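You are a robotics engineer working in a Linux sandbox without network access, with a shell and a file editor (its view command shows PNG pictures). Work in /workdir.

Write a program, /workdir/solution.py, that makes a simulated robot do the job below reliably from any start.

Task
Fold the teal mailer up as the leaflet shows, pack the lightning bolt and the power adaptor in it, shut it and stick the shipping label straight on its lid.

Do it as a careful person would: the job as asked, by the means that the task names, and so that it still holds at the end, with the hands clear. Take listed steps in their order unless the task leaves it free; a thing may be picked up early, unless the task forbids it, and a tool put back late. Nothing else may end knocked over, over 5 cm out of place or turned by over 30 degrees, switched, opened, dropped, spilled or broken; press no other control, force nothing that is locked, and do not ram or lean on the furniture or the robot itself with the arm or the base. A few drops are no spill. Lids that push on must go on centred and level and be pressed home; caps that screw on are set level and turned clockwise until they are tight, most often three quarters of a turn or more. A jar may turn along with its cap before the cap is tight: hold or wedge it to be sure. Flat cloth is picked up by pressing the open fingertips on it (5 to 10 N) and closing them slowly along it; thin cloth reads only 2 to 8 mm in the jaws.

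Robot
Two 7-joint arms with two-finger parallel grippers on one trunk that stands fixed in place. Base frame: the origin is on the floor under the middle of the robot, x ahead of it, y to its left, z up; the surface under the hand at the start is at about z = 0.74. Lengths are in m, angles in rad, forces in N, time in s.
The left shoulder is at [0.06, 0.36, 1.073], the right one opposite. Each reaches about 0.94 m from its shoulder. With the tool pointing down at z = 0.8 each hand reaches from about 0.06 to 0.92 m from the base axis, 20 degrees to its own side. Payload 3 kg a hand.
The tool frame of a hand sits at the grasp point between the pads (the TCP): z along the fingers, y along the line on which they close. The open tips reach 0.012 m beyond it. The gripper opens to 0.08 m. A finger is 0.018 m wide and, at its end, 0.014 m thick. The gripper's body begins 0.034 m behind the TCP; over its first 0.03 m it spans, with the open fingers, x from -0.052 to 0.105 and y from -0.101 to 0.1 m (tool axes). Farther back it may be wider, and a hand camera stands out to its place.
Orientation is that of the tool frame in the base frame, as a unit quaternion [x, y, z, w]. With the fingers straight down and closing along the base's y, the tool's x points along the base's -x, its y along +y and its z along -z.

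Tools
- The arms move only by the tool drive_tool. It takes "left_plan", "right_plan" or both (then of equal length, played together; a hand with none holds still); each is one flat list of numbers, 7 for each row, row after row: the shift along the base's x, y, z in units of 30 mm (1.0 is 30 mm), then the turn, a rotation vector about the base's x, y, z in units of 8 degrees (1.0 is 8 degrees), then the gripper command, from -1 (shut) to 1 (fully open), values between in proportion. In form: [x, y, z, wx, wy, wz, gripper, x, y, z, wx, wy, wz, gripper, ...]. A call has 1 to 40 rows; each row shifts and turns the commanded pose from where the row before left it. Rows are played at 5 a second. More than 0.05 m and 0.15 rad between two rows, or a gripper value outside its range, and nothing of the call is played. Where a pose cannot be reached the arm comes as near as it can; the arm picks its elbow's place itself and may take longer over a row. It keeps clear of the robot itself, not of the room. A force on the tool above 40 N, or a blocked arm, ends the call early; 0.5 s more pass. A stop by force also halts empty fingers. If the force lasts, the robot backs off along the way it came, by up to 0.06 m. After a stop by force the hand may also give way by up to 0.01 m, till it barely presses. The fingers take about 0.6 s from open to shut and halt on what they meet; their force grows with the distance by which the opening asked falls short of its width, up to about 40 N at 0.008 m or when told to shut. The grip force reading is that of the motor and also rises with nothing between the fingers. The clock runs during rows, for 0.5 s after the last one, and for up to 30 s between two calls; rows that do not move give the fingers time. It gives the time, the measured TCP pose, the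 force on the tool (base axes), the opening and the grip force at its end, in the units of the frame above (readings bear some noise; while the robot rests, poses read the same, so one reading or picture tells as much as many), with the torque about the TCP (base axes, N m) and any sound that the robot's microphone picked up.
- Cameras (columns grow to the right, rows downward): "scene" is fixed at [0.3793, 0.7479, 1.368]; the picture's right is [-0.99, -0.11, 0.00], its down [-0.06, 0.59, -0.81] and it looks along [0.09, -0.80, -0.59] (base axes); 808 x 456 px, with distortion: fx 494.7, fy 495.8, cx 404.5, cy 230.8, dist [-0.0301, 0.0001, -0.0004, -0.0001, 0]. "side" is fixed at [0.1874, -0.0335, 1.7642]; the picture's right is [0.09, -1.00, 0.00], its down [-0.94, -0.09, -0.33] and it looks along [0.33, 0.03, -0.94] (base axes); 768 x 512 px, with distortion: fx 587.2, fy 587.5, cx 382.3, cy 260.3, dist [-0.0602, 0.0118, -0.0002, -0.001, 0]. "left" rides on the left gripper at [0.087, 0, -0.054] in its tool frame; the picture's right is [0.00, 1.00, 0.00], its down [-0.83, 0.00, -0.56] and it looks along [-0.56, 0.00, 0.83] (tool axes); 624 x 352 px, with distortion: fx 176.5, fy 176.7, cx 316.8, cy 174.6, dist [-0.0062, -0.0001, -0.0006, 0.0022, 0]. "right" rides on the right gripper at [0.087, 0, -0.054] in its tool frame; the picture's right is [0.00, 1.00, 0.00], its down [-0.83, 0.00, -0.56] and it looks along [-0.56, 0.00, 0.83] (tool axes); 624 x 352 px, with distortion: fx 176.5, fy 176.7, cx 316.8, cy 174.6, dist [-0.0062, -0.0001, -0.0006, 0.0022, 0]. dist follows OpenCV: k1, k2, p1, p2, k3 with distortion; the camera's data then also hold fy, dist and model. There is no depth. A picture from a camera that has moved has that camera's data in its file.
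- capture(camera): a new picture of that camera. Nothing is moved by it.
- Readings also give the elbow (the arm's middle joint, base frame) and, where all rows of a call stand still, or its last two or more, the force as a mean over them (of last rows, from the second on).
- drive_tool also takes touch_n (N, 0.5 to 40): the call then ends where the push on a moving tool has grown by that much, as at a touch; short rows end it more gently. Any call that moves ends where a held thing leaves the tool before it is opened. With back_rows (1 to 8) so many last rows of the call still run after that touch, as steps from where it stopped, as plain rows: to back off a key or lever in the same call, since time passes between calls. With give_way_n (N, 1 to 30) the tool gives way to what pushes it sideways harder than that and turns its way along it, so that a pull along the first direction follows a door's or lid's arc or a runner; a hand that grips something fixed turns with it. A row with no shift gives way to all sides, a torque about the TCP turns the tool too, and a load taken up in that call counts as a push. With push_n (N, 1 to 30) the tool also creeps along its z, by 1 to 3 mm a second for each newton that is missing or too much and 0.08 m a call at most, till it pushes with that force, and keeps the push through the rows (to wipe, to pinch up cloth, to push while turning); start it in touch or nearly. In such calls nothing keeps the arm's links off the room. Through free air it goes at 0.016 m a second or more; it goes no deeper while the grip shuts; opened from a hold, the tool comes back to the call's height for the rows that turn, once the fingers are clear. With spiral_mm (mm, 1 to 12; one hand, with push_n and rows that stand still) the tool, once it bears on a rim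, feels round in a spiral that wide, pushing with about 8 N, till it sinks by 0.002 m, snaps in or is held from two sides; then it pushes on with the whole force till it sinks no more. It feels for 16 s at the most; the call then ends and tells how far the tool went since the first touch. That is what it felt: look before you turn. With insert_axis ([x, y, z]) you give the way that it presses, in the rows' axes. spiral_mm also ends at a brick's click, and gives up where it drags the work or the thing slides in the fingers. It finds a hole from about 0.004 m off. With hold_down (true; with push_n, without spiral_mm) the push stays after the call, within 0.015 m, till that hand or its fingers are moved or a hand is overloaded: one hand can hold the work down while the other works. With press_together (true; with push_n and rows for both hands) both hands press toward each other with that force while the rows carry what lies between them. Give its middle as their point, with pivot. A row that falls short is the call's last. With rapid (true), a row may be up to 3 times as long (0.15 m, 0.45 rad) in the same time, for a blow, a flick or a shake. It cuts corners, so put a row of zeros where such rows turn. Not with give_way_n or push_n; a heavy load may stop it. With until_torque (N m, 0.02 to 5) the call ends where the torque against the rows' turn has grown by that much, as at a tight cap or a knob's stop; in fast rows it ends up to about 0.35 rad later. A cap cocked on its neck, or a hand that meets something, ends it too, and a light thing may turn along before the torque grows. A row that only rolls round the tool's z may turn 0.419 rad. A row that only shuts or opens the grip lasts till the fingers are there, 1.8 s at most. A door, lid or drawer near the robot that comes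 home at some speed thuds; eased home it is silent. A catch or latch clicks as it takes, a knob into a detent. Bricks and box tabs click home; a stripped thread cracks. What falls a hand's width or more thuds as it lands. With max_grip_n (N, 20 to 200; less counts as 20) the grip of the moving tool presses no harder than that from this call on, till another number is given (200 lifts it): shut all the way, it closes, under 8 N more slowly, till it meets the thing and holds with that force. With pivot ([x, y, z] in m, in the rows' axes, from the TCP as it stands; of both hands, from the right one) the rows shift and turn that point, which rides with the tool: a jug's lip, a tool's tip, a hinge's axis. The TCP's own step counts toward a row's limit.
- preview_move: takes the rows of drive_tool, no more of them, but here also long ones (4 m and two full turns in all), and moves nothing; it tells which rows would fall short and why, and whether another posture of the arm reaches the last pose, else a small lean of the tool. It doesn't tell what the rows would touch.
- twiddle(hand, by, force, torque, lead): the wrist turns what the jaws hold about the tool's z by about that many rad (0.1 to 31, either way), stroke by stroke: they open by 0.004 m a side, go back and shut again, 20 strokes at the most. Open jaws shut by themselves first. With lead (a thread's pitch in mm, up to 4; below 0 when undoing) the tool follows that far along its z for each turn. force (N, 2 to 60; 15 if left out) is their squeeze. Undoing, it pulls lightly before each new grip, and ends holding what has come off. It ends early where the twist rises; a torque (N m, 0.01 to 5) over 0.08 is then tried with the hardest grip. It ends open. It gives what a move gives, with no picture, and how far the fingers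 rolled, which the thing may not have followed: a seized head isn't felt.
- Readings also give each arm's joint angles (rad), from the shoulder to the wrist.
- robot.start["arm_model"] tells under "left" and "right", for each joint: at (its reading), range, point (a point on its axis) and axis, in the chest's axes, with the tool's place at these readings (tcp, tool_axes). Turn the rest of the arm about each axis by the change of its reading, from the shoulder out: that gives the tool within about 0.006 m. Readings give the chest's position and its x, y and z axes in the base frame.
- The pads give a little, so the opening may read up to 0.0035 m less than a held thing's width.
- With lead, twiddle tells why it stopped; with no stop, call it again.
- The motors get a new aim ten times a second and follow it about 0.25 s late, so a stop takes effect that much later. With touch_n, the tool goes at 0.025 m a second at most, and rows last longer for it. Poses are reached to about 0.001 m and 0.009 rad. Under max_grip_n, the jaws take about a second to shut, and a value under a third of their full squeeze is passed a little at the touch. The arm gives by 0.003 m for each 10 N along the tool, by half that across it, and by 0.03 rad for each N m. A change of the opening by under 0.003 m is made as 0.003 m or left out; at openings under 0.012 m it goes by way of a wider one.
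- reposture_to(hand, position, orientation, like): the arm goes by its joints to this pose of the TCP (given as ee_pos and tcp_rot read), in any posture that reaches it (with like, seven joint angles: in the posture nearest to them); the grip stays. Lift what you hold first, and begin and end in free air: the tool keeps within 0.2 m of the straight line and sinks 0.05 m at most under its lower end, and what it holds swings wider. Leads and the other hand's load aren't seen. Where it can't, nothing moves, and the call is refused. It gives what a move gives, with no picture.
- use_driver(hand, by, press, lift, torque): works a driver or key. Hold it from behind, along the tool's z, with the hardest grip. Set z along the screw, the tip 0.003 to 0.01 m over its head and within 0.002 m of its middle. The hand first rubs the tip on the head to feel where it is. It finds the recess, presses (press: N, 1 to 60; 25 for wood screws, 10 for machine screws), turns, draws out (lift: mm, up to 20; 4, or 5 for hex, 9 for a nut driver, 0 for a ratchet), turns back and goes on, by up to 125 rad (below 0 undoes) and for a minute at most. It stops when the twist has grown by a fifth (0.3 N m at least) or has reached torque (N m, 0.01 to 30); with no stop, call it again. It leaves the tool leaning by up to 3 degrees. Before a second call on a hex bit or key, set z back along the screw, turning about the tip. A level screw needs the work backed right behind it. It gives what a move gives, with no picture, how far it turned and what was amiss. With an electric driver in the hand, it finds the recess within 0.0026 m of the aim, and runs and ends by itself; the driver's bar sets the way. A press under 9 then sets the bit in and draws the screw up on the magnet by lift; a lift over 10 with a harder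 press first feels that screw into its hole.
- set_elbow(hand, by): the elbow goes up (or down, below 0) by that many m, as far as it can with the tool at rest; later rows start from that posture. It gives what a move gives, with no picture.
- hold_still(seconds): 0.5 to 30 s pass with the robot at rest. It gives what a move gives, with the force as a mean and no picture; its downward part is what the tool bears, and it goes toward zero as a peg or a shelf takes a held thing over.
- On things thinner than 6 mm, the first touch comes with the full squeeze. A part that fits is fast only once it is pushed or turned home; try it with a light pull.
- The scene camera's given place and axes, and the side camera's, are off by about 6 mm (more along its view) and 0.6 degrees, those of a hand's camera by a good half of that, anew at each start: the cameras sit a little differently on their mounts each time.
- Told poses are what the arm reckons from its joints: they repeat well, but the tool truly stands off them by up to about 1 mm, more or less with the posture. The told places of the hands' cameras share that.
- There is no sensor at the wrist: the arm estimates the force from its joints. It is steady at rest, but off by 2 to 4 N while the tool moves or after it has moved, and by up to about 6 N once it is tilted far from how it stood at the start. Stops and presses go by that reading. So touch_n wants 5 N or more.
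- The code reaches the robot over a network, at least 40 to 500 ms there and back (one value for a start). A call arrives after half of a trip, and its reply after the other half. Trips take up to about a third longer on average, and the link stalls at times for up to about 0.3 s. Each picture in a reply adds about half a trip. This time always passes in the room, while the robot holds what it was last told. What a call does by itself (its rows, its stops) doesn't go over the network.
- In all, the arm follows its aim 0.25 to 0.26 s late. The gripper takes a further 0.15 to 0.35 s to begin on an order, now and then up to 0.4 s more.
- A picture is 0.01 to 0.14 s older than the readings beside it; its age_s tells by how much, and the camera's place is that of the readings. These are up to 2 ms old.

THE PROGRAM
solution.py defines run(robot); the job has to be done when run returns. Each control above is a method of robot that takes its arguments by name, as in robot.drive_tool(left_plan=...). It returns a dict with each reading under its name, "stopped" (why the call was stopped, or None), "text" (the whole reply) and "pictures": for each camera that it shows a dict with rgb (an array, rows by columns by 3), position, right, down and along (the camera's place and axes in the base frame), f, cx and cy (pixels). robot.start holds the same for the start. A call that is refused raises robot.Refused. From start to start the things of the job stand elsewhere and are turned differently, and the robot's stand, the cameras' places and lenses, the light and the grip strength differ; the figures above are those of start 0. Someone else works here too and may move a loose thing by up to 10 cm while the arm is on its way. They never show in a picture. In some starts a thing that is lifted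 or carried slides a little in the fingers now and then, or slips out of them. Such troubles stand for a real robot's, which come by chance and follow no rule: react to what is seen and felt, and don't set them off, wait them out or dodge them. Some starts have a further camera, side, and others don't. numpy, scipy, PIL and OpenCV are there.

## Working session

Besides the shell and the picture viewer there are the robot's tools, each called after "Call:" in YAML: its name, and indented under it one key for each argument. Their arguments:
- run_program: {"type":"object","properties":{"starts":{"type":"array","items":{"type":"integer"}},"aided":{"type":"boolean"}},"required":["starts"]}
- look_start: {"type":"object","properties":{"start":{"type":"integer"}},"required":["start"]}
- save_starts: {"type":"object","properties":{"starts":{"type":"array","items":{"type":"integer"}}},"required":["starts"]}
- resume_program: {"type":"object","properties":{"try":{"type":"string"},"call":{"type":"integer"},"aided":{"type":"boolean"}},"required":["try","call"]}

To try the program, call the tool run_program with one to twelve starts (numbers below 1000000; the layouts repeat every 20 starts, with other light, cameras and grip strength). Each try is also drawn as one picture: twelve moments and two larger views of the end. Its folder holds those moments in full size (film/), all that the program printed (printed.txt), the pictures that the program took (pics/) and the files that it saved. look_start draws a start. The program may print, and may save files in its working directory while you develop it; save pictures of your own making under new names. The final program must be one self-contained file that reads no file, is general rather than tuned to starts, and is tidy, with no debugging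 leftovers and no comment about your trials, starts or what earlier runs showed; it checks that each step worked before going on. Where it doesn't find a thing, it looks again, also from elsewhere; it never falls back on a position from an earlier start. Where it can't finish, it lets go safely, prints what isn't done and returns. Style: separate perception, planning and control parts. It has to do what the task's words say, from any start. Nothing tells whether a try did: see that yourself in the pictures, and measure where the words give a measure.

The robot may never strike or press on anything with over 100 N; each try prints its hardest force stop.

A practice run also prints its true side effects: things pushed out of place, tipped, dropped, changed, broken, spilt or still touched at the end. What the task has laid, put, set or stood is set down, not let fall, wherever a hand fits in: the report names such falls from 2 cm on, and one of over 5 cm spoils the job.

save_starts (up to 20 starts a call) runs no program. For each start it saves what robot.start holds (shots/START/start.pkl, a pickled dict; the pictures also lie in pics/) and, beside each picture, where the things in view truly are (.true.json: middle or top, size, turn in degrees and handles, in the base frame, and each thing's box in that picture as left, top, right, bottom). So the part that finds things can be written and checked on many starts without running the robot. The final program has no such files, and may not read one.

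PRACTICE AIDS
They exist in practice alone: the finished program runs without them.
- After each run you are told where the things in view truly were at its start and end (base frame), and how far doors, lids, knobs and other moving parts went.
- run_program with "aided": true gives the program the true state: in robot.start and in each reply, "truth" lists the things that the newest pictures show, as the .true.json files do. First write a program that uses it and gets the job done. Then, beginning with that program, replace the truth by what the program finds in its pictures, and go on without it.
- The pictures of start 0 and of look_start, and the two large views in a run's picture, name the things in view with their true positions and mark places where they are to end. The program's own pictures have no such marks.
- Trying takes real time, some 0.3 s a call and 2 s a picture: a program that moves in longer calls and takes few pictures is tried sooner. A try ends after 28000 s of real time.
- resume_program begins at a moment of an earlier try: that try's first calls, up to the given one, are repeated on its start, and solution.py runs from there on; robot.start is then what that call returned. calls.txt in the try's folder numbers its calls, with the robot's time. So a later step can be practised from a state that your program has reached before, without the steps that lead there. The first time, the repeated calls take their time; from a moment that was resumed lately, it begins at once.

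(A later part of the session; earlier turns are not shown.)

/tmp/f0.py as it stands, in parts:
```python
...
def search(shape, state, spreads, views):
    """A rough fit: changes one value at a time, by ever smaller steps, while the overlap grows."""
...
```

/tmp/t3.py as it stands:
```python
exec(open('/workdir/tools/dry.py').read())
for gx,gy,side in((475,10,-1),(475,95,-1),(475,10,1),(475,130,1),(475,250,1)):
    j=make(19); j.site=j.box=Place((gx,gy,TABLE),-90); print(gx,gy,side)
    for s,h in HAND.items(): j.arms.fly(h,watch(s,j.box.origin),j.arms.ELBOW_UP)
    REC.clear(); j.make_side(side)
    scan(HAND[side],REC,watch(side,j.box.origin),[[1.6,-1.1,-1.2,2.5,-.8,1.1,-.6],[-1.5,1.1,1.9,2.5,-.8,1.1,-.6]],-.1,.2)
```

View /workdir/view/ends.png

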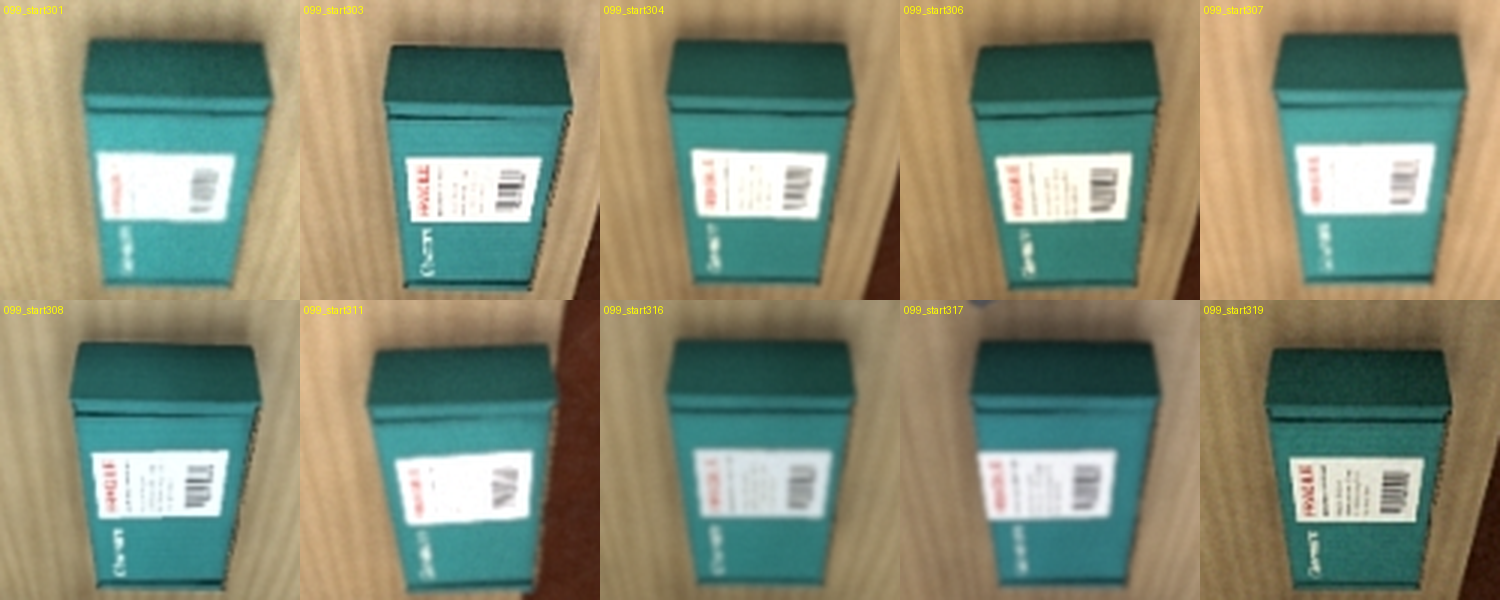

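```bash
cd /workdir && grep -n "def \|^class " solution.py | sed -n 1,400p | grep -n -i "label\|feeder\|stick\|rub" ; grep -n -i "label" src/job.py | head -80
```

```text
58:488:def toward_feeder(label, views):
75:600:def choose_sites(edge, label):
77:610:def room_for_front(sheet, label, edge):
108:834:def label_ways(feeder, spot, heading):
110:849:def label_dab(frame, x, y, z):
203:1716:    def see_label(self, guess, spreads, *hands):
204:1720:    def label_spot(self):
205:1723:    def approach_label(self):
206:1743:    def take_label(self):
207:1759:    def stick_label(self):
208:1776:    def smooth_label(self):
24:        self.places = {}             # the goods and the label
27:        self.labelled = self.smoothed = False
54:                return toward_feeder(found, views) if name == LABEL else found
73:        self.places[LABEL] = place_of(self.find(LABEL, {"z": TABLE + FEEDER_HEIGHT}, overview))
75:        self.sites = choose_sites(self.edge, self.places[LABEL])
120:        return room_for_front(self.box, self.places[LABEL], self.edge)
640:    # ---- labelling
642:    def see_label(self, guess, spreads, *hands):
643:        fit = best_fit(SHAPES[LABEL], [state_of(guess)], spreads, self.eyes.views(*hands))
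644:        dbg(self, f'label {guess.local(place_of(fit).origin)} {np.array([fit[k] for k in ("yaw", "pitch", "roll")])}', est=(LABEL, fit))
647:    def label_spot(self):
650:    def approach_label(self):
651:        """Brings the right hand before the label's free end, and returns the heading that it will hold it with."""
652:        arms, hand, spot, options = self.arms, "right", self.label_spot(), []
654:            path = sum(label_ways(self.places[LABEL], spot, heading), [])
658:            raise Trouble("the label is out of reach")
660:        dbg(self, f'label heading {heading} {_:.2f} {joints}')
663:            arms.go(hand, label_ways(self.places[LABEL], spot, heading).looking[number])
664:            seen = self.see_label(self.places[LABEL], ON_TABLE, hand)
666:                self.places[LABEL] = place_of(self.find(LABEL, {"z": TABLE + FEEDER_HEIGHT}))
667:                raise Trouble("the label is not where it was")
668:            self.places[LABEL] = seen
671:    def take_label(self):
672:        """Peels the label off its feeder, and returns the heading that it is held with."""
673:        arms, hand, heading = self.arms, "right", self.approach_label()
674:        ways = label_ways(self.places[LABEL], self.label_spot(), heading)
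676:        dbg(self, 'at label', hand)
686:        if self.see_label(self.places[LABEL], {"x": 3.0, "y": 3.0, "yaw": 2.0}, hand) is not None:
687:            raise Trouble("the label is still on its feeder")
690:    def stick_label(self):
691:        """Lays the label on from its far end. The left hand pins it, or the glue would hold it to a finger."""
693:        heading = self.take_label()
695:        spot = self.label_spot()
696:        ways = label_ways(self.places[LABEL], spot, heading)
700:        arms.go(helper, label_dab(spot, -100, 60, 160), label_dab(spot, 0, 45, 60), 10.0, label_dab(spot, 0, 38, 4))
703:        self.labelled = True
706:        arms.go(helper, label_dab(spot, 0, 45, 60), label_dab(spot, -100, 60, 160))
709:    def smooth_label(self):
710:        """Presses the label on all over."""
711:        arms, hand, spot = self.arms, HAND[self.near_side()], self.label_spot()
712:        spot = self.see_label(spot, ON_TABLE)
714:            raise Trouble("the label is not seen on the lid")
724:        self.smoothed = self.see_label(self.label_spot(), ON_TABLE) is not None
759:            Step("laying the label on", self.stick_label, {}, lambda: self.labelled),
760:            Step("pressing the label on", self.smooth_label, {}, lambda: self.smoothed),
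```

```bash
cd /workdir && sed -n 636,730p src/job.py; sed -n '/^def toward_feeder/,/^def [a-z_]*(.*/p' src/see.py; grep -n -i "label" src/card.py src/see.py src/plan.py src/geo.py
```

```text
        arms.press(hand, 10, 10)
        dbg(self, 'pressed', hand)
        arms.let_up(hand, 30)

    # ---- labelling

    def see_label(self, guess, spreads, *hands):
        fit = best_fit(SHAPES[LABEL], [state_of(guess)], spreads, self.eyes.views(*hands))
        dbg(self, f'label {guess.local(place_of(fit).origin)} {np.array([fit[k] for k in ("yaw", "pitch", "roll")])}', est=(LABEL, fit))
        return place_of(fit) if fit["support"] > SEEN else None

    def label_spot(self):
        return Place(self.box.point((23, 0, TOP_Z + MID)), self.box.yaw)

    def approach_label(self):
        """Brings the right hand before the label's free end, and returns the heading that it will hold it with."""
        arms, hand, spot, options = self.arms, "right", self.label_spot(), []
        for cost, heading in ((0, 0), (0.05, 180)):
            path = sum(label_ways(self.places[LABEL], spot, heading), [])
            rated = arms.reach[hand].postures(path, arms.joints(hand), 60)
            options += [(rating - cost, heading, path[0], joints) for rating, joints in rated]
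        if not options:
            raise Trouble("the label is out of reach")
        _, heading, first, joints = sorted(options, key=lambda option: -option[0])[self.attempt // 2 % len(options)]
        dbg(self, f'label heading {heading} {_:.2f} {joints}')
        arms.bring({"left": (watch(-1, self.box.origin, 230), ELBOW_OUT), hand: (first, joints)})
        for number in (1, 2):
            arms.go(hand, label_ways(self.places[LABEL], spot, heading).looking[number])
            seen = self.see_label(self.places[LABEL], ON_TABLE, hand)
            if seen is None:
                self.places[LABEL] = place_of(self.find(LABEL, {"z": TABLE + FEEDER_HEIGHT}))
                raise Trouble("the label is not where it was")
            self.places[LABEL] = seen
        return heading

    def take_label(self):
        """Peels the label off its feeder, and returns the heading that it is held with."""
        arms, hand, heading = self.arms, "right", self.approach_label()
        ways = label_ways(self.places[LABEL], self.label_spot(), heading)
        arms.go(hand, *ways.lifting, step=5.0)
        dbg(self, 'at label', hand)
        for _ in range(2):
            if arms.grip(hand, 0) < 2.5:
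                break
            dbg(self, 'TROUBLE crumpled', hand)
            arms.grip(hand, 14)
            arms.move({hand: [shifted(backed(arms.told[hand], 3), 2 * UP)]}, loose=True)
        dbg(self, 'pinched', hand)
        arms.grip(hand, 0)
        arms.move({hand: ways.peeling}, step=5.0, loose=True)
        if self.see_label(self.places[LABEL], {"x": 3.0, "y": 3.0, "yaw": 2.0}, hand) is not None:
            raise Trouble("the label is still on its feeder")
        return heading

    def stick_label(self):
        """Lays the label on from its far end. The left hand pins it, or the glue would hold it to a finger."""
        arms, hand, helper = self.arms, "right", "left"
        heading = self.take_label()
        self.has_moved(helper)
        spot = self.label_spot()
        ways = label_ways(self.places[LABEL], spot, heading)
        arms.move({hand: ways.over[:1]}, loose=True)
        arms.move({hand: [10.0, ways.over[1], 2.0, *ways.laying]}, loose=True)
        dbg(self, 'laid', hand)
        arms.go(helper, label_dab(spot, -100, 60, 160), label_dab(spot, 0, 45, 60), 10.0, label_dab(spot, 0, 38, 4))
        arms.hold_down(helper, 10)
        dbg(self, 'pinned', hand, helper)
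        self.labelled = True
        arms.go(hand, *ways.leaving[:-1], 30.0, ways.leaving[-1], step=2, loose=True)
        arms.let_up(helper, 12)
        arms.go(helper, label_dab(spot, 0, 45, 60), label_dab(spot, -100, 60, 160))
        arms.go(hand, spot.pose((170, -40, 150), heading, (0, -15)))

    def smooth_label(self):
        """Presses the label on all over."""
        arms, hand, spot = self.arms, HAND[self.near_side()], self.label_spot()
        spot = self.see_label(spot, ON_TABLE)
        if spot is None:
            raise Trouble("the label is not seen on the lid")
        spot = spot.mirrored(SIDE[hand])
        arms.go_both({HAND[-spot.side]: [watch(-spot.side, spot.origin, 305)], hand: [spot.pose((0, 34, 60), 0)]})
        for y in (32, 11, -11, -32):
            for x in (-16, 16):
                arms.go(hand, spot.pose((x, y, 8), 0), 3.0, spot.pose((x, y, 1), 0))
                arms.press(hand, 8, 6)
                dbg(self, 'dab', hand)
                arms.let_up(hand, 12)
        self.stand_back()
        self.smoothed = self.see_label(self.label_spot(), ON_TABLE) is not None

    # ---- the whole

    def steps(self):
        def reached(**least):
            return lambda: all(self.crease(name.replace("_", " ")) >= angle for name, angle in least.items())
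def toward_feeder(label, views):
    """The label's state, turned half round if need be so that its +y end lies on the feeder."""
    return max((label, {**label, "yaw": label["yaw"] + 180}), key=lambda state: overlap(SHAPES["feeder"], state, views))


def bare(points, views):
src/card.py:73:LABEL = "shipping label"
src/card.py:75:FEEDER = [(-60, 60, -20.5, 97.5), (-30, 30, -45, 0)]   # its body and the label's free end, in the label's frame
src/see.py:82:    LABEL: Shape("white", [level_face(rectangle(-30, 30, -45, 45), 0.0)]),
src/see.py:264:        _, labels, stats, _ = cv2.connectedComponentsWithStats(view.layer(shape.colour)[0].astype(np.uint8))
src/see.py:265:        for label in np.flatnonzero(stats[1:, cv2.CC_STAT_AREA] > 25) + 1:
src/see.py:266:            centre = middle(labels == label)
src/see.py:269:            if 0.25 < stats[label, cv2.CC_STAT_AREA] / (1 + view.silhouette(shape, shape.corners(centred(0)))[0].sum()) < 2.5:
src/see.py:276:def toward_feeder(label, views):
src/see.py:277:    """The label's state, turned half round if need be so that its +y end lies on the feeder."""
src/see.py:278:    return max((label, {**label, "yaw": label["yaw"] + 180}), key=lambda state: overlap(SHAPES["feeder"], state, views))
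src/plan.py:73:def choose_sites(edge, label):
src/plan.py:79:    feeder, x = grid(label, FEEDER), max(475, edge + 75)
src/plan.py:83:def room_for_front(sheet, label, edge):
src/plan.py:88:    feeder = grid(label, FEEDER)
src/plan.py:302:# ---- the label
src/plan.py:304:LabelWays = namedtuple("LabelWays", "looking lifting peeling over laying leaving")
src/plan.py:307:def label_ways(feeder, spot, heading):
src/plan.py:308:    """The right hand's paths, all from the label's -y end, with the fingertips at (y, z).
src/plan.py:314:    return LabelWays(path(feeder, 26, (50, 200), (15, 120), (-18, 45)),
src/plan.py:322:def label_dab(frame, x, y, z):
src/plan.py:323:    """The shut fingertips on the label, with the wrist leaning out of the other hand's way."""
src/geo.py:1:"""Folds the teal mailer, packs the lightning bolt and the power adaptor in it, shuts it and labels it.
```

```bash
cd /workdir && sed -n '/^LabelWays/,$p' src/plan.py | head -60; sed -n '/^def label_ways/,$p' src/plan.py | head -40; cat b.sh final.sh; cat src/m1.py; cat tools/resf.py; cat src/t3.py
```

```text
LabelWays = namedtuple("LabelWays", "looking lifting peeling over laying leaving")


def label_ways(feeder, spot, heading):
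    """The right hand's paths, all from the label's -y end, with the fingertips at (y, z).

    The lower finger lifts the free end before the jaws shut, which would otherwise crumple it."""
    def path(frame, width, *points):
        return [frame.pose((0, y, z), heading, (0, -50), width) for y, z in points]

    return LabelWays(path(feeder, 26, (50, 200), (15, 120), (-18, 45)),
                     path(feeder, 26, (-38, 26), (-45, 10), (-28, -3.5), (-28, 4), (-24.5, 12)),
                     path(feeder, 0, (-20, 28), (-8, 53), (0, 78), (15, 120)),
                     path(spot, 0, (-8, 110), (-8, 62)),
                     path(spot, 0, (-8, 54), (-12, 48), (-19, 36), (-24, 24), (-26, 17)),
                     path(spot, 10, (-24, 21), (-44, 21), (-64, 25), (-70, 60)))


def label_dab(frame, x, y, z):
    """The shut fingertips on the label, with the wrist leaning out of the other hand's way."""
    return frame.pose((x, y, z), 90, (0, 24), 0, NAIL * (-1, 1, 1))


# ---- the arms' postures

ELBOW_OUT = np.array([-1.3, 1.35, 1.9, 2.4, -1.0, 1.3, -0.5])    # leaves room between the arms
ELBOW_UP = np.array([0.5, 0.2, 0.2, 2.3, 0.0, 0.8, -0.8])
ELBOW_WIDE = np.array([-0.9, 1.0, 2.0, 2.8, -1.7, 1.5, 0.5])     # lets the tool lean toward the trunk, close to it


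class Reach:
    """One arm's kinematics, to choose a posture from which it can follow a path."""

    def __init__(self, start, hand):
        model = start["arm_model"][hand]
        chest = np.array(start["chest position"]) * 1000
        self.hand = hand
        self.at = np.array(model["at"])
        self.low, self.high = np.array(model["range"]).T
        self.points = np.array(model["point"]) * 1000 + chest
        self.axes = np.array(model["axis"]) / np.linalg.norm(model["axis"], axis=1, keepdims=True)
        self.tcp = np.array(model["tcp"]) * 1000 + chest
        self.tool = np.array(model["tool_axes"]).T

    def forward(self, joints):
        """The tool's place and axes, each joint's place, and the Jacobian."""
        rot, shift, points, axes = np.eye(3), np.zeros(3), [], []
        for point, axis, angle in zip(self.points, self.axes, np.degrees(joints - self.at)):
            points.append(rot @ point + shift)
            axes.append(rot @ axis)
            turn = spin(axis * angle)
            rot, shift = rot @ turn, rot @ (point - turn @ point) + shift
        pos = rot @ self.tcp + shift
        return pos, rot @ self.tool, np.array(points), np.hstack([np.cross(axes, (pos - points) / 300), axes]).T

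    def solve(self, pose, joints):
        """The joints nearest to the given ones that reach a pose, and their ease: below 0 if they miss it."""
        for _ in range(25):
            pos, rot, _, jacobian = self.forward(joints)
            error = np.r_[(pose.pos - pos) / 300, Rotation.from_matrix(pose.rot @ rot.T).as_rotvec()]
def label_ways(feeder, spot, heading):
    """The right hand's paths, all from the label's -y end, with the fingertips at (y, z).

    The lower finger lifts the free end before the jaws shut, which would otherwise crumple it."""
    def path(frame, width, *points):
        return [frame.pose((0, y, z), heading, (0, -50), width) for y, z in points]

    return LabelWays(path(feeder, 26, (50, 200), (15, 120), (-18, 45)),
                     path(feeder, 26, (-38, 26), (-45, 10), (-28, -3.5), (-28, 4), (-24.5, 12)),
                     path(feeder, 0, (-20, 28), (-8, 53), (0, 78), (15, 120)),
                     path(spot, 0, (-8, 110), (-8, 62)),
                     path(spot, 0, (-8, 54), (-12, 48), (-19, 36), (-24, 24), (-26, 17)),
                     path(spot, 10, (-24, 21), (-44, 21), (-64, 25), (-70, 60)))


def label_dab(frame, x, y, z):
    """The shut fingertips on the label, with the wrist leaning out of the other hand's way."""
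    return frame.pose((x, y, z), 90, (0, 24), 0, NAIL * (-1, 1, 1))


# ---- the arms' postures

ELBOW_OUT = np.array([-1.3, 1.35, 1.9, 2.4, -1.0, 1.3, -0.5])    # leaves room between the arms
ELBOW_UP = np.array([0.5, 0.2, 0.2, 2.3, 0.0, 0.8, -0.8])
ELBOW_WIDE = np.array([-0.9, 1.0, 2.0, 2.8, -1.7, 1.5, 0.5])     # lets the tool lean toward the trunk, close to it


class Reach:
    """One arm's kinematics, to choose a posture from which it can follow a path."""

    def __init__(self, start, hand):
        model = start["arm_model"][hand]
        chest = np.array(start["chest position"]) * 1000
        self.hand = hand
        self.at = np.array(model["at"])
        self.low, self.high = np.array(model["range"]).T
        self.points = np.array(model["point"]) * 1000 + chest
        self.axes = np.array(model["axis"]) / np.linalg.norm(model["axis"], axis=1, keepdims=True)
        self.tcp = np.array(model["tcp"]) * 1000 + chest
        self.tool = np.array(model["tool_axes"]).T
#!/bin/bash
# usage: b.sh part...   (concatenates src/part.py into solution.py)
cd /workdir; : > solution.py; for p in "$@"; do cat src/$p.py >> solution.py; done; python3 -m py_compile solution.py && echo built
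#!/bin/bash
cd /workdir; cat src/{geo,card,see,plan,ctl,job,main}.py | grep -v '^ *dbg(' | cat -s > /tmp/f0.py
python3 - <<'P'
import re
s=''.join(open(f'/workdir/src/{n}.py').read() for n in 'geo card see plan ctl job main'.split())
s=''.join(l for l in s.splitlines(True) if not l.strip().startswith('dbg('))
s=re.sub(r'\n{4,}','\n\n\n',s)
open('/workdir/solution.py','w').write(s.strip('\n')+'\n')
P
python3 -m py_compile solution.py && echo built final; grep -c dbg solution.py; wc -l solution.py
RESUME=None; COUNT=4
# usage: resf.py RUN  -> mounts of a final-build run, written to src/m1.py
exec(open('/workdir/tools/ld.py').read())
import glob
d=glob.glob('/workdir/runs/'+sys.argv[1]+'*')[0]
fs=[f[:-4] for f in sorted(glob.glob(d+'/pics/*.png')) if '/000_' not in f][:6]
class R: pass
eyes=Eyes(None); V=[]
for f in fs:
    v=load(f); v.mount=eyes.mounts[f.split('_')[-1]]; V.append(v)
s=discover(SHAPES[MAILER],{'z':TABLE},V[:2]); s=eyes.calibrate(s,V)
print(s['support'])
open('/workdir/src/m1.py','w').write(f'MOUNTS={ {h:m.round(3).tolist() for h,m in eyes.mounts.items()} }\n')

def old_shut(self):
        arms, box = self.arms, self.box.mirrored(self.near_side())
        hand = HAND[box.side]; L=(0,0)
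        self.stand_back()
        arms.go(HAND[-box.side], watch(-box.side, box.origin, 305))
        ready = corner_grasp(box, 0, L, 10)
        arms.go(hand, shifted(ready, box.axes @ (190, 20, 90)), shifted(ready, box.axes @ (0, 20, 50)))
        self.confirm()
        arms.go(hand, 15.0, ready, corner_grasp(box, 0, L))
        arms.go(hand, *[corner_grasp(box, stage, L) for stage in np.arange(0.25, 8.1, 0.25)], loose=True)
        dbg(self, 'tucked', hand)
        keys = (163, -6, 68), (169, -2, 68), (175, 3, 80), (182, 6, 80)
        arms.go(hand, *[lid_push(box, *key) for key in keys], step=2, turn=2, loose=True)
        dbg(self, 'down', hand)
        raise Trouble('no stop')

def run(robot):
    job=Job(Spy(robot)); arms=job.arms
    try:
        for h in SIDE: job.eyes.mounts[h][:]=MOUNTS[h]
        job.eyes.views()
        m=TRUTH['teal mailer']; job.mailer={'front':88,'back':88,**rolled('left'),**rolled('right'),**true_angles(),'x':m['centre'][0]*1000,'y':m['centre'][1]*1000,'z':TABLE,'yaw':m['yaw']}
        job.locked={1,-1}; job.sites=True
        job.look({"left wing": 92.0, "right wing": 92.0})
        step=[s for s in job.steps() if s.name=='shutting the lid'][0]
        if OLD: job.guarded(step.name,lambda: old_shut(job)); robot.capture(camera='scene'); job.look(step.expect)
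        for job.attempt in range(2):
            if step.done(): break
            job.guarded(step.name,step.act); robot.capture(camera='scene'); job.look(step.expect)
    except Exception: dbg(job,"CRASH "+traceback.format_exc()[-400:])
    finally:
        pickle.dump(LOG,open('log.pkl','wb'))
```

```bash
cd /workdir && python3 - <<'E'
import glob,re
from PIL import Image,ImageDraw
ds=sorted(glob.glob('runs/098*')+glob.glob('runs/099*'))
W,H=312,176
S=Image.new('RGB',(W*5,H*4*1))
for i,d in enumerate(ds):
    ps=sorted(glob.glob(d+'/pics/*.png'),key=lambda p:int(re.search(r'pics/(\d+)_',p)[1]))
    print(d,[p.split('/')[-1][:-4] for p in ps[-12:]])
E
```

```text
runs/098_start300 ['483_right', '486_right', '492_right', '494_left', '506_right', '507_left', '509_right', '510_left', '539_right', '540_left', '543_right', '544_left']
runs/098_start302 ['547_right', '550_right', '556_right', '558_left', '570_right', '571_left', '573_right', '574_left', '603_right', '604_left', '607_right', '608_left']
runs/098_start305 ['457_right', '460_right', '466_right', '468_left', '480_right', '481_left', '483_right', '484_left', '513_right', '514_left', '517_right', '518_left']
runs/098_start309 ['461_right', '464_right', '471_right', '473_left', '484_right', '485_left', '488_right', '489_left', '517_right', '518_left', '522_right', '523_left']
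runs/098_start310 ['496_right', '499_right', '505_right', '507_left', '519_right', '520_left', '522_right', '523_left', '552_right', '553_left', '556_right', '557_left']
runs/098_start312 ['477_right', '480_right', '486_right', '489_left', '500_right', '501_left', '503_right', '504_left', '533_right', '534_left', '537_right', '538_left']
runs/098_start313 ['472_right', '475_right', '482_right', '484_left', '496_right', '497_left', '499_right', '500_left', '529_right', '530_left', '533_right', '534_left']
runs/098_start314 ['510_right', '513_right', '519_right', '521_left', '533_right', '534_left', '536_right', '537_left', '566_right', '567_left', '570_right', '571_left']
runs/098_start315 ['473_right', '476_right', '482_right', '485_left', '496_right', '497_left', '499_right', '500_left', '529_right', '530_left', '533_right', '534_left']
runs/098_start318 ['459_right', '462_right', '468_right', '471_left', '482_right', '483_left', '485_right', '486_left', '515_right', '516_left', '519_right', '520_left']
runs/099_start301 ['459_right', '462_right', '469_right', '471_left', '484_right', '485_left', '487_right', '488_left', '516_right', '518_left', '521_right', '522_left']
runs/099_start303 ['452_right', '455_right', '462_right', '464_left', '476_right', '477_left', '479_right', '480_left', '509_right', '510_left', '513_right', '514_left']
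runs/099_start304 ['518_right', '521_right', '527_right', '529_left', '541_right', '542_left', '544_right', '545_left', '574_right', '575_left', '578_right', '579_left']
runs/099_start306 ['477_right', '480_right', '486_right', '488_left', '500_right', '501_left', '503_right', '504_left', '533_right', '534_left', '537_right', '538_left']
runs/099_start307 ['447_right', '450_right', '456_right', '458_left', '470_right', '471_left', '473_right', '474_left', '503_right', '504_left', '507_right', '508_left']
runs/099_start308 ['455_right', '458_right', '464_right', '466_left', '478_right', '479_left', '481_right', '482_left', '511_right', '512_left', '515_right', '516_left']
runs/099_start311 ['465_right', '468_right', '474_right', '477_left', '488_right', '489_left', '491_right', '492_left', '521_right', '522_left', '525_right', '526_left']
runs/099_start316 ['481_right', '484_right', '491_right', '493_left', '506_right', '507_left', '509_right', '510_left', '538_right', '539_left', '543_right', '544_left']
runs/099_start317 ['513_right', '514_left', '517_right', '518_left', '521_right', '522_left', '524_right', '525_left', '555_right', '556_left', '559_right', '560_left']
runs/099_start319 ['448_right', '451_right', '457_right', '459_left', '471_right', '472_left', '474_right', '475_left', '504_right', '505_left', '508_right', '509_left']
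```

```bash
cd /workdir && tail -75 runs/099_start317/calls.txt | tr '\n' ';' ; echo; python3 - <<'E'
import glob,re
from PIL import Image,ImageDraw
ds=sorted(glob.glob('runs/098*')+glob.glob('runs/099*'))
W,H=380,260
S=Image.new('RGB',(W*5,H*4))
for i,d in enumerate(ds):
    ps=sorted(glob.glob(d+'/pics/*.png'),key=lambda p:int(re.search(r'pics/(\d+)_',p)[1]))
    names=[p.split('/')[-1][:-4] for p in ps]
    k=max(j for j in range(len(ps)-2) if all(n.endswith('right') for n in names[j-2:j+1]))
    im=Image.open(ps[k]).convert('RGB').crop((222,150,412,280)).resize((W,H),Image.LANCZOS); ImageDraw.Draw(im).text((4,4),d.split('/')[-1]+' '+names[k],fill=(255,255,0)); S.paste(im,(i%5*W,i//5*H))
S.save('view/held.png')
E
```

```text
428 973.1 s hold_still;429 973.5 s capture;430 974.1 s capture;431 978.8 s drive_tool;432 980.1 s drive_tool;433 981.5 s hold_still;434 981.9 s capture;435 983.5 s drive_tool;436 984.8 s hold_still;437 985.2 s capture;438 990.0 s drive_tool;439 992.0 s drive_tool;440 993.2 s drive_tool;441 999.1 s drive_tool;442 1000.6 s hold_still;443 1001.0 s capture;444 1002.5 s hold_still;445 1002.9 s capture;446 1005.0 s drive_tool;447 1012.1 s drive_tool;448 1017.7 s drive_tool;449 1020.1 s drive_tool;450 1026.2 s drive_tool;451 1027.7 s drive_tool;452 1029.7 s drive_tool;453 1031.6 s drive_tool;454 1035.3 s drive_tool;455 1036.6 s hold_still;456 1036.9 s capture;457 1037.4 s capture;458 1041.5 s drive_tool;459 1042.9 s hold_still;460 1043.3 s capture;461 1043.9 s capture;462 1048.9 s drive_tool;463 1050.2 s hold_still;464 1050.7 s capture;465 1051.2 s capture;466 1053.4 s hold_still;467 1053.7 s capture;468 1054.2 s capture;469 1060.9 s drive_tool;470 1062.9 s drive_tool;471 1064.9 s drive_tool;472 1066.5 s drive_tool;473 1068.1 s drive_tool;474 1070.2 s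 drive_tool;475 1071.6 s drive_tool;476 1073.3 s drive_tool;477 1075.4 s drive_tool;478 1076.8 s drive_tool;479 1078.5 s drive_tool;480 1080.6 s drive_tool;481 1082.2 s drive_tool;482 1083.9 s drive_tool;483 1085.9 s drive_tool;484 1087.4 s drive_tool;485 1089.1 s drive_tool;486 1091.2 s drive_tool;487 1092.7 s drive_tool;488 1094.3 s drive_tool;489 1096.3 s drive_tool;490 1097.8 s drive_tool;491 1099.5 s drive_tool;492 1101.7 s drive_tool;493 1103.2 s drive_tool;494 1105.2 s drive_tool;495 1112.2 s reposture_to;496 1113.6 s hold_still;497 1114.1 s capture;498 1114.6 s capture;499 1116.1 s drive_tool;500 1117.5 s hold_still;501 1117.8 s capture;502 1118.3 s capture;
```

View /workdir/view/held.png

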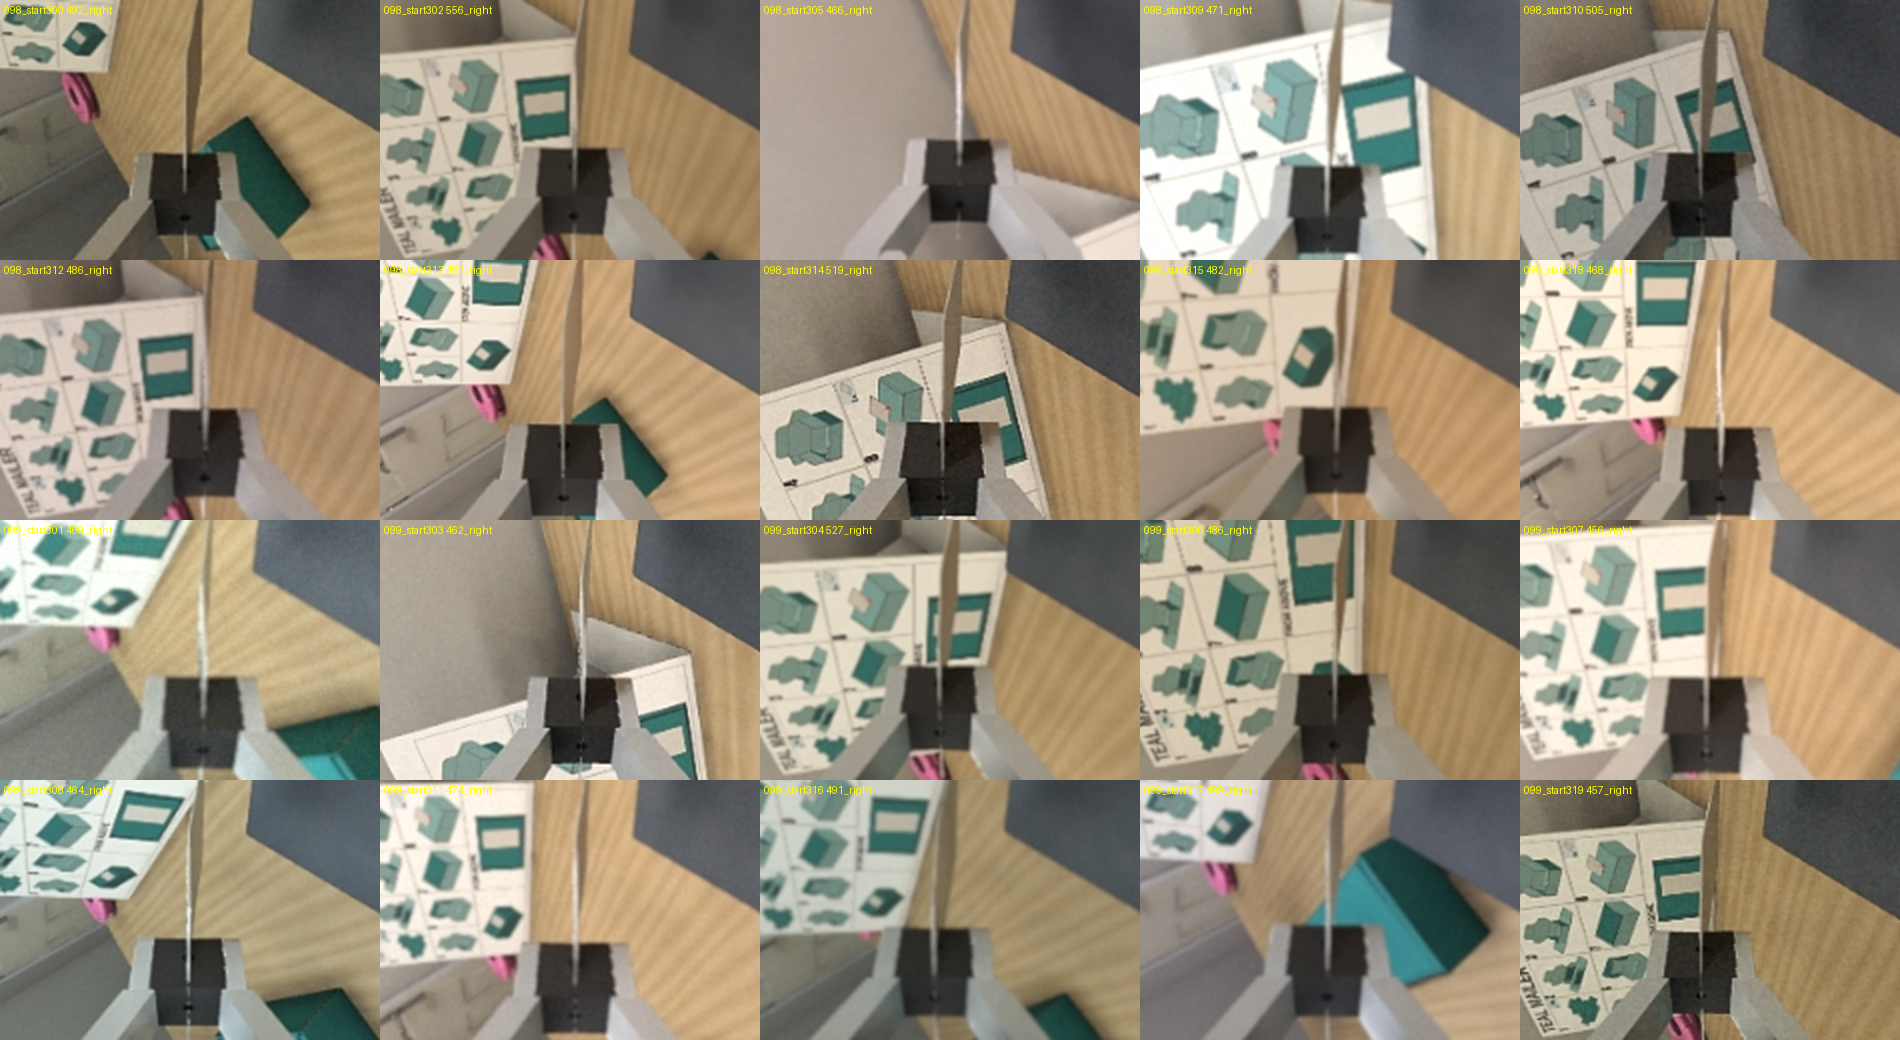

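```bash
cd /workdir && cat tools/ld.py; sed -n 1,140p src/geo.py; cat runs/099_start317/pics/499_right.json; ls shots | head -50 | tr '\n' ' '
```

```text
import json,sys
from PIL import Image
for f in 'geo card see plan'.split(): exec(open(f'/workdir/src/{f}.py').read())
def load(path):
    d=json.load(open(path+'.json')); d['rgb']=np.array(Image.open(path+'.png').convert('RGB')); return View(d,np.zeros(6))
"""Folds the teal mailer, packs the lightning bolt and the power adaptor in it, shuts it and labels it.

The parts: geometry, the things' measures, perception, planning, and control of the arms and of the job."""

import re
from collections import namedtuple
from contextlib import contextmanager

import cv2
import numpy as np
from scipy.ndimage import map_coordinates
from scipy.spatial.transform import Rotation

# ======================================================================================
# Geometry. Lengths are in mm and angles in degrees; only the Arms class speaks metres.
# ======================================================================================

TIP = 12.2          # fingertips, beyond the TCP
HALF_FINGER = 8.7   # half a finger's width
FINGER = 14.0       # a finger's thickness at its end
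UP = np.array([0.0, 0.0, 1.0])
HAND = {1: "right", -1: "left"}
SIDE = {"right": 1, "left": -1}
MIDDLE_HEADING = {"left": 125.0, "right": -125.0}   # the middle of each wrist's roll

Pose = namedtuple("Pose", "pos rot width")


def sin(angle):
    return np.sin(np.radians(angle))


def cos(angle):
    return np.cos(np.radians(angle))


def wrap(angle, middle=0.0):
    return (angle - middle + 180.0) % 360.0 - 180.0 + middle


def toward(heading, amount=1.0):
    return np.array([cos(heading), sin(heading)]) * amount


def spin(vector):
    """The rotation matrix of a rotation vector given in degrees."""
    return cv2.Rodrigues(np.radians(np.asarray(vector, float)))[0]


def attitude(heading, lean=(0.0, 0.0)):
    """The tool pointing down with its camera toward `heading`, then its wrist leant toward +x and +y."""
    upright = np.array([[cos(heading), sin(heading), 0], [sin(heading), -cos(heading), 0], [0, 0, -1]])
    return spin([-lean[1], lean[0], 0]) @ upright


def heading_and_lean(rot):
    """The inverse of attitude()."""
    wrist = -rot[:, 2]
    flat = np.hypot(wrist[0], wrist[1])
    lean = wrist[:2] / max(flat, 1e-9) * np.degrees(np.arctan2(flat, wrist[2]))
    upright = spin([lean[1], -lean[0], 0]) @ rot
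    return np.degrees(np.arctan2(upright[1, 0], upright[0, 0])), lean


def corner(heading, lean, direction, width=0.0):
    """The corner of the fingertips (tool axes) that stands out farthest in a direction."""
    signs = np.sign(np.round(np.asarray(direction, float) @ attitude(heading, lean), 6))
    return np.array([signs[0] * HALF_FINGER, signs[1] * (width / 2 + FINGER), TIP])


class Place:
    """A frame on the table. With side -1 its x is mirrored, so that one plan serves either hand."""

    def __init__(self, origin, yaw, side=1, pitch=0.0, roll=0.0):
        self.origin = np.array(origin, float)
        self.yaw, self.side, self.pitch, self.roll = float(yaw), side, pitch, roll
        self.axes = Rotation.from_euler("ZXY", [yaw, pitch, roll], degrees=True).as_matrix() @ np.diag([side, 1.0, 1.0])

    def mirrored(self, side):
        return Place(self.origin, self.yaw, side, self.pitch, self.roll)

    def point(self, local):
        return self.origin + np.asarray(local, float) @ self.axes.T

    def local(self, point):
        return (np.asarray(point, float) - self.origin) @ self.axes

    def pose(self, point, heading, lean=(0.0, 0.0), width=0.0, tip=(0.0, 0.0, TIP)):
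        """The pose that puts the tool's point `tip` (tool axes) at `point`."""
        rot = attitude(heading, lean)
        pos = np.asarray(point, float) - rot @ np.asarray(tip, float)
        return Pose(self.point(pos), self.axes @ rot @ np.diag([1.0, self.side, 1.0]), width)


def shifted(pose, by, width=None):
    return Pose(pose.pos + np.asarray(by, float), pose.rot, pose.width if width is None else width)


def opened(pose, width):
    return pose._replace(width=width)


def backed(pose, by):
    """A pose drawn back along its tool."""
    return shifted(pose, -by * pose.rot[:, 2])


def raised(pose, height):
    """A pose lifted to at least a height."""
    return shifted(pose, max(0.0, height - pose.pos[2]) * UP)


def between(hand, start, end, step, turn):
    """Poses from start to end, rolling the wrist the way that its range allows."""
    (h0, lean0), (h1, lean1) = heading_and_lean(start.rot), heading_and_lean(end.rot)
    h0, h1 = wrap(h0, MIDDLE_HEADING[hand]), wrap(h1, MIDDLE_HEADING[hand])
    if abs(wrap(h1 - h0)) < 20:
        h1 = h0 + wrap(h1 - h0)
    angle = np.hypot(h1 - h0, np.linalg.norm(lean1 - lean0))
    count = max(1, int(np.ceil(max(np.linalg.norm(end.pos - start.pos) / step, angle / turn) - 1e-6)))
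    return [Pose(start.pos + (end.pos - start.pos) * t,
                 attitude(h0 + (h1 - h0) * t, lean0 + (lean1 - lean0) * t),
                 start.width + (end.width - start.width) * t)
            for t in np.arange(1, count + 1) / count]


def stepped(hand, path, step, turn):
    """A path cut into short steps. A number in the path sets the step length from there on."""
    poses = [path[0]]
    for item in path[1:]:
        if isinstance(item, Pose):
            poses += between(hand, poses[-1], item, step, turn)
        else:
            step = item
    return poses

{"position": [0.4744, -0.3349, 0.9789], "right": [-0.5638, -0.3027, -0.7684], "down": [-0.7676, 0.5355, 0.3521], "along": [0.305, 0.7884, -0.5343], "f": 176.5, "cx": 316.8, "cy": 174.6, "fy": 176.7, "dist": [-0.0062, -0.0001, -0.0006, 0.0022, 0], "model": "radial", "age_s": 0.025}0 1 10 11 12 13 14 15 16 17 18 19 2 3 4 5 6 7 8 9 
```

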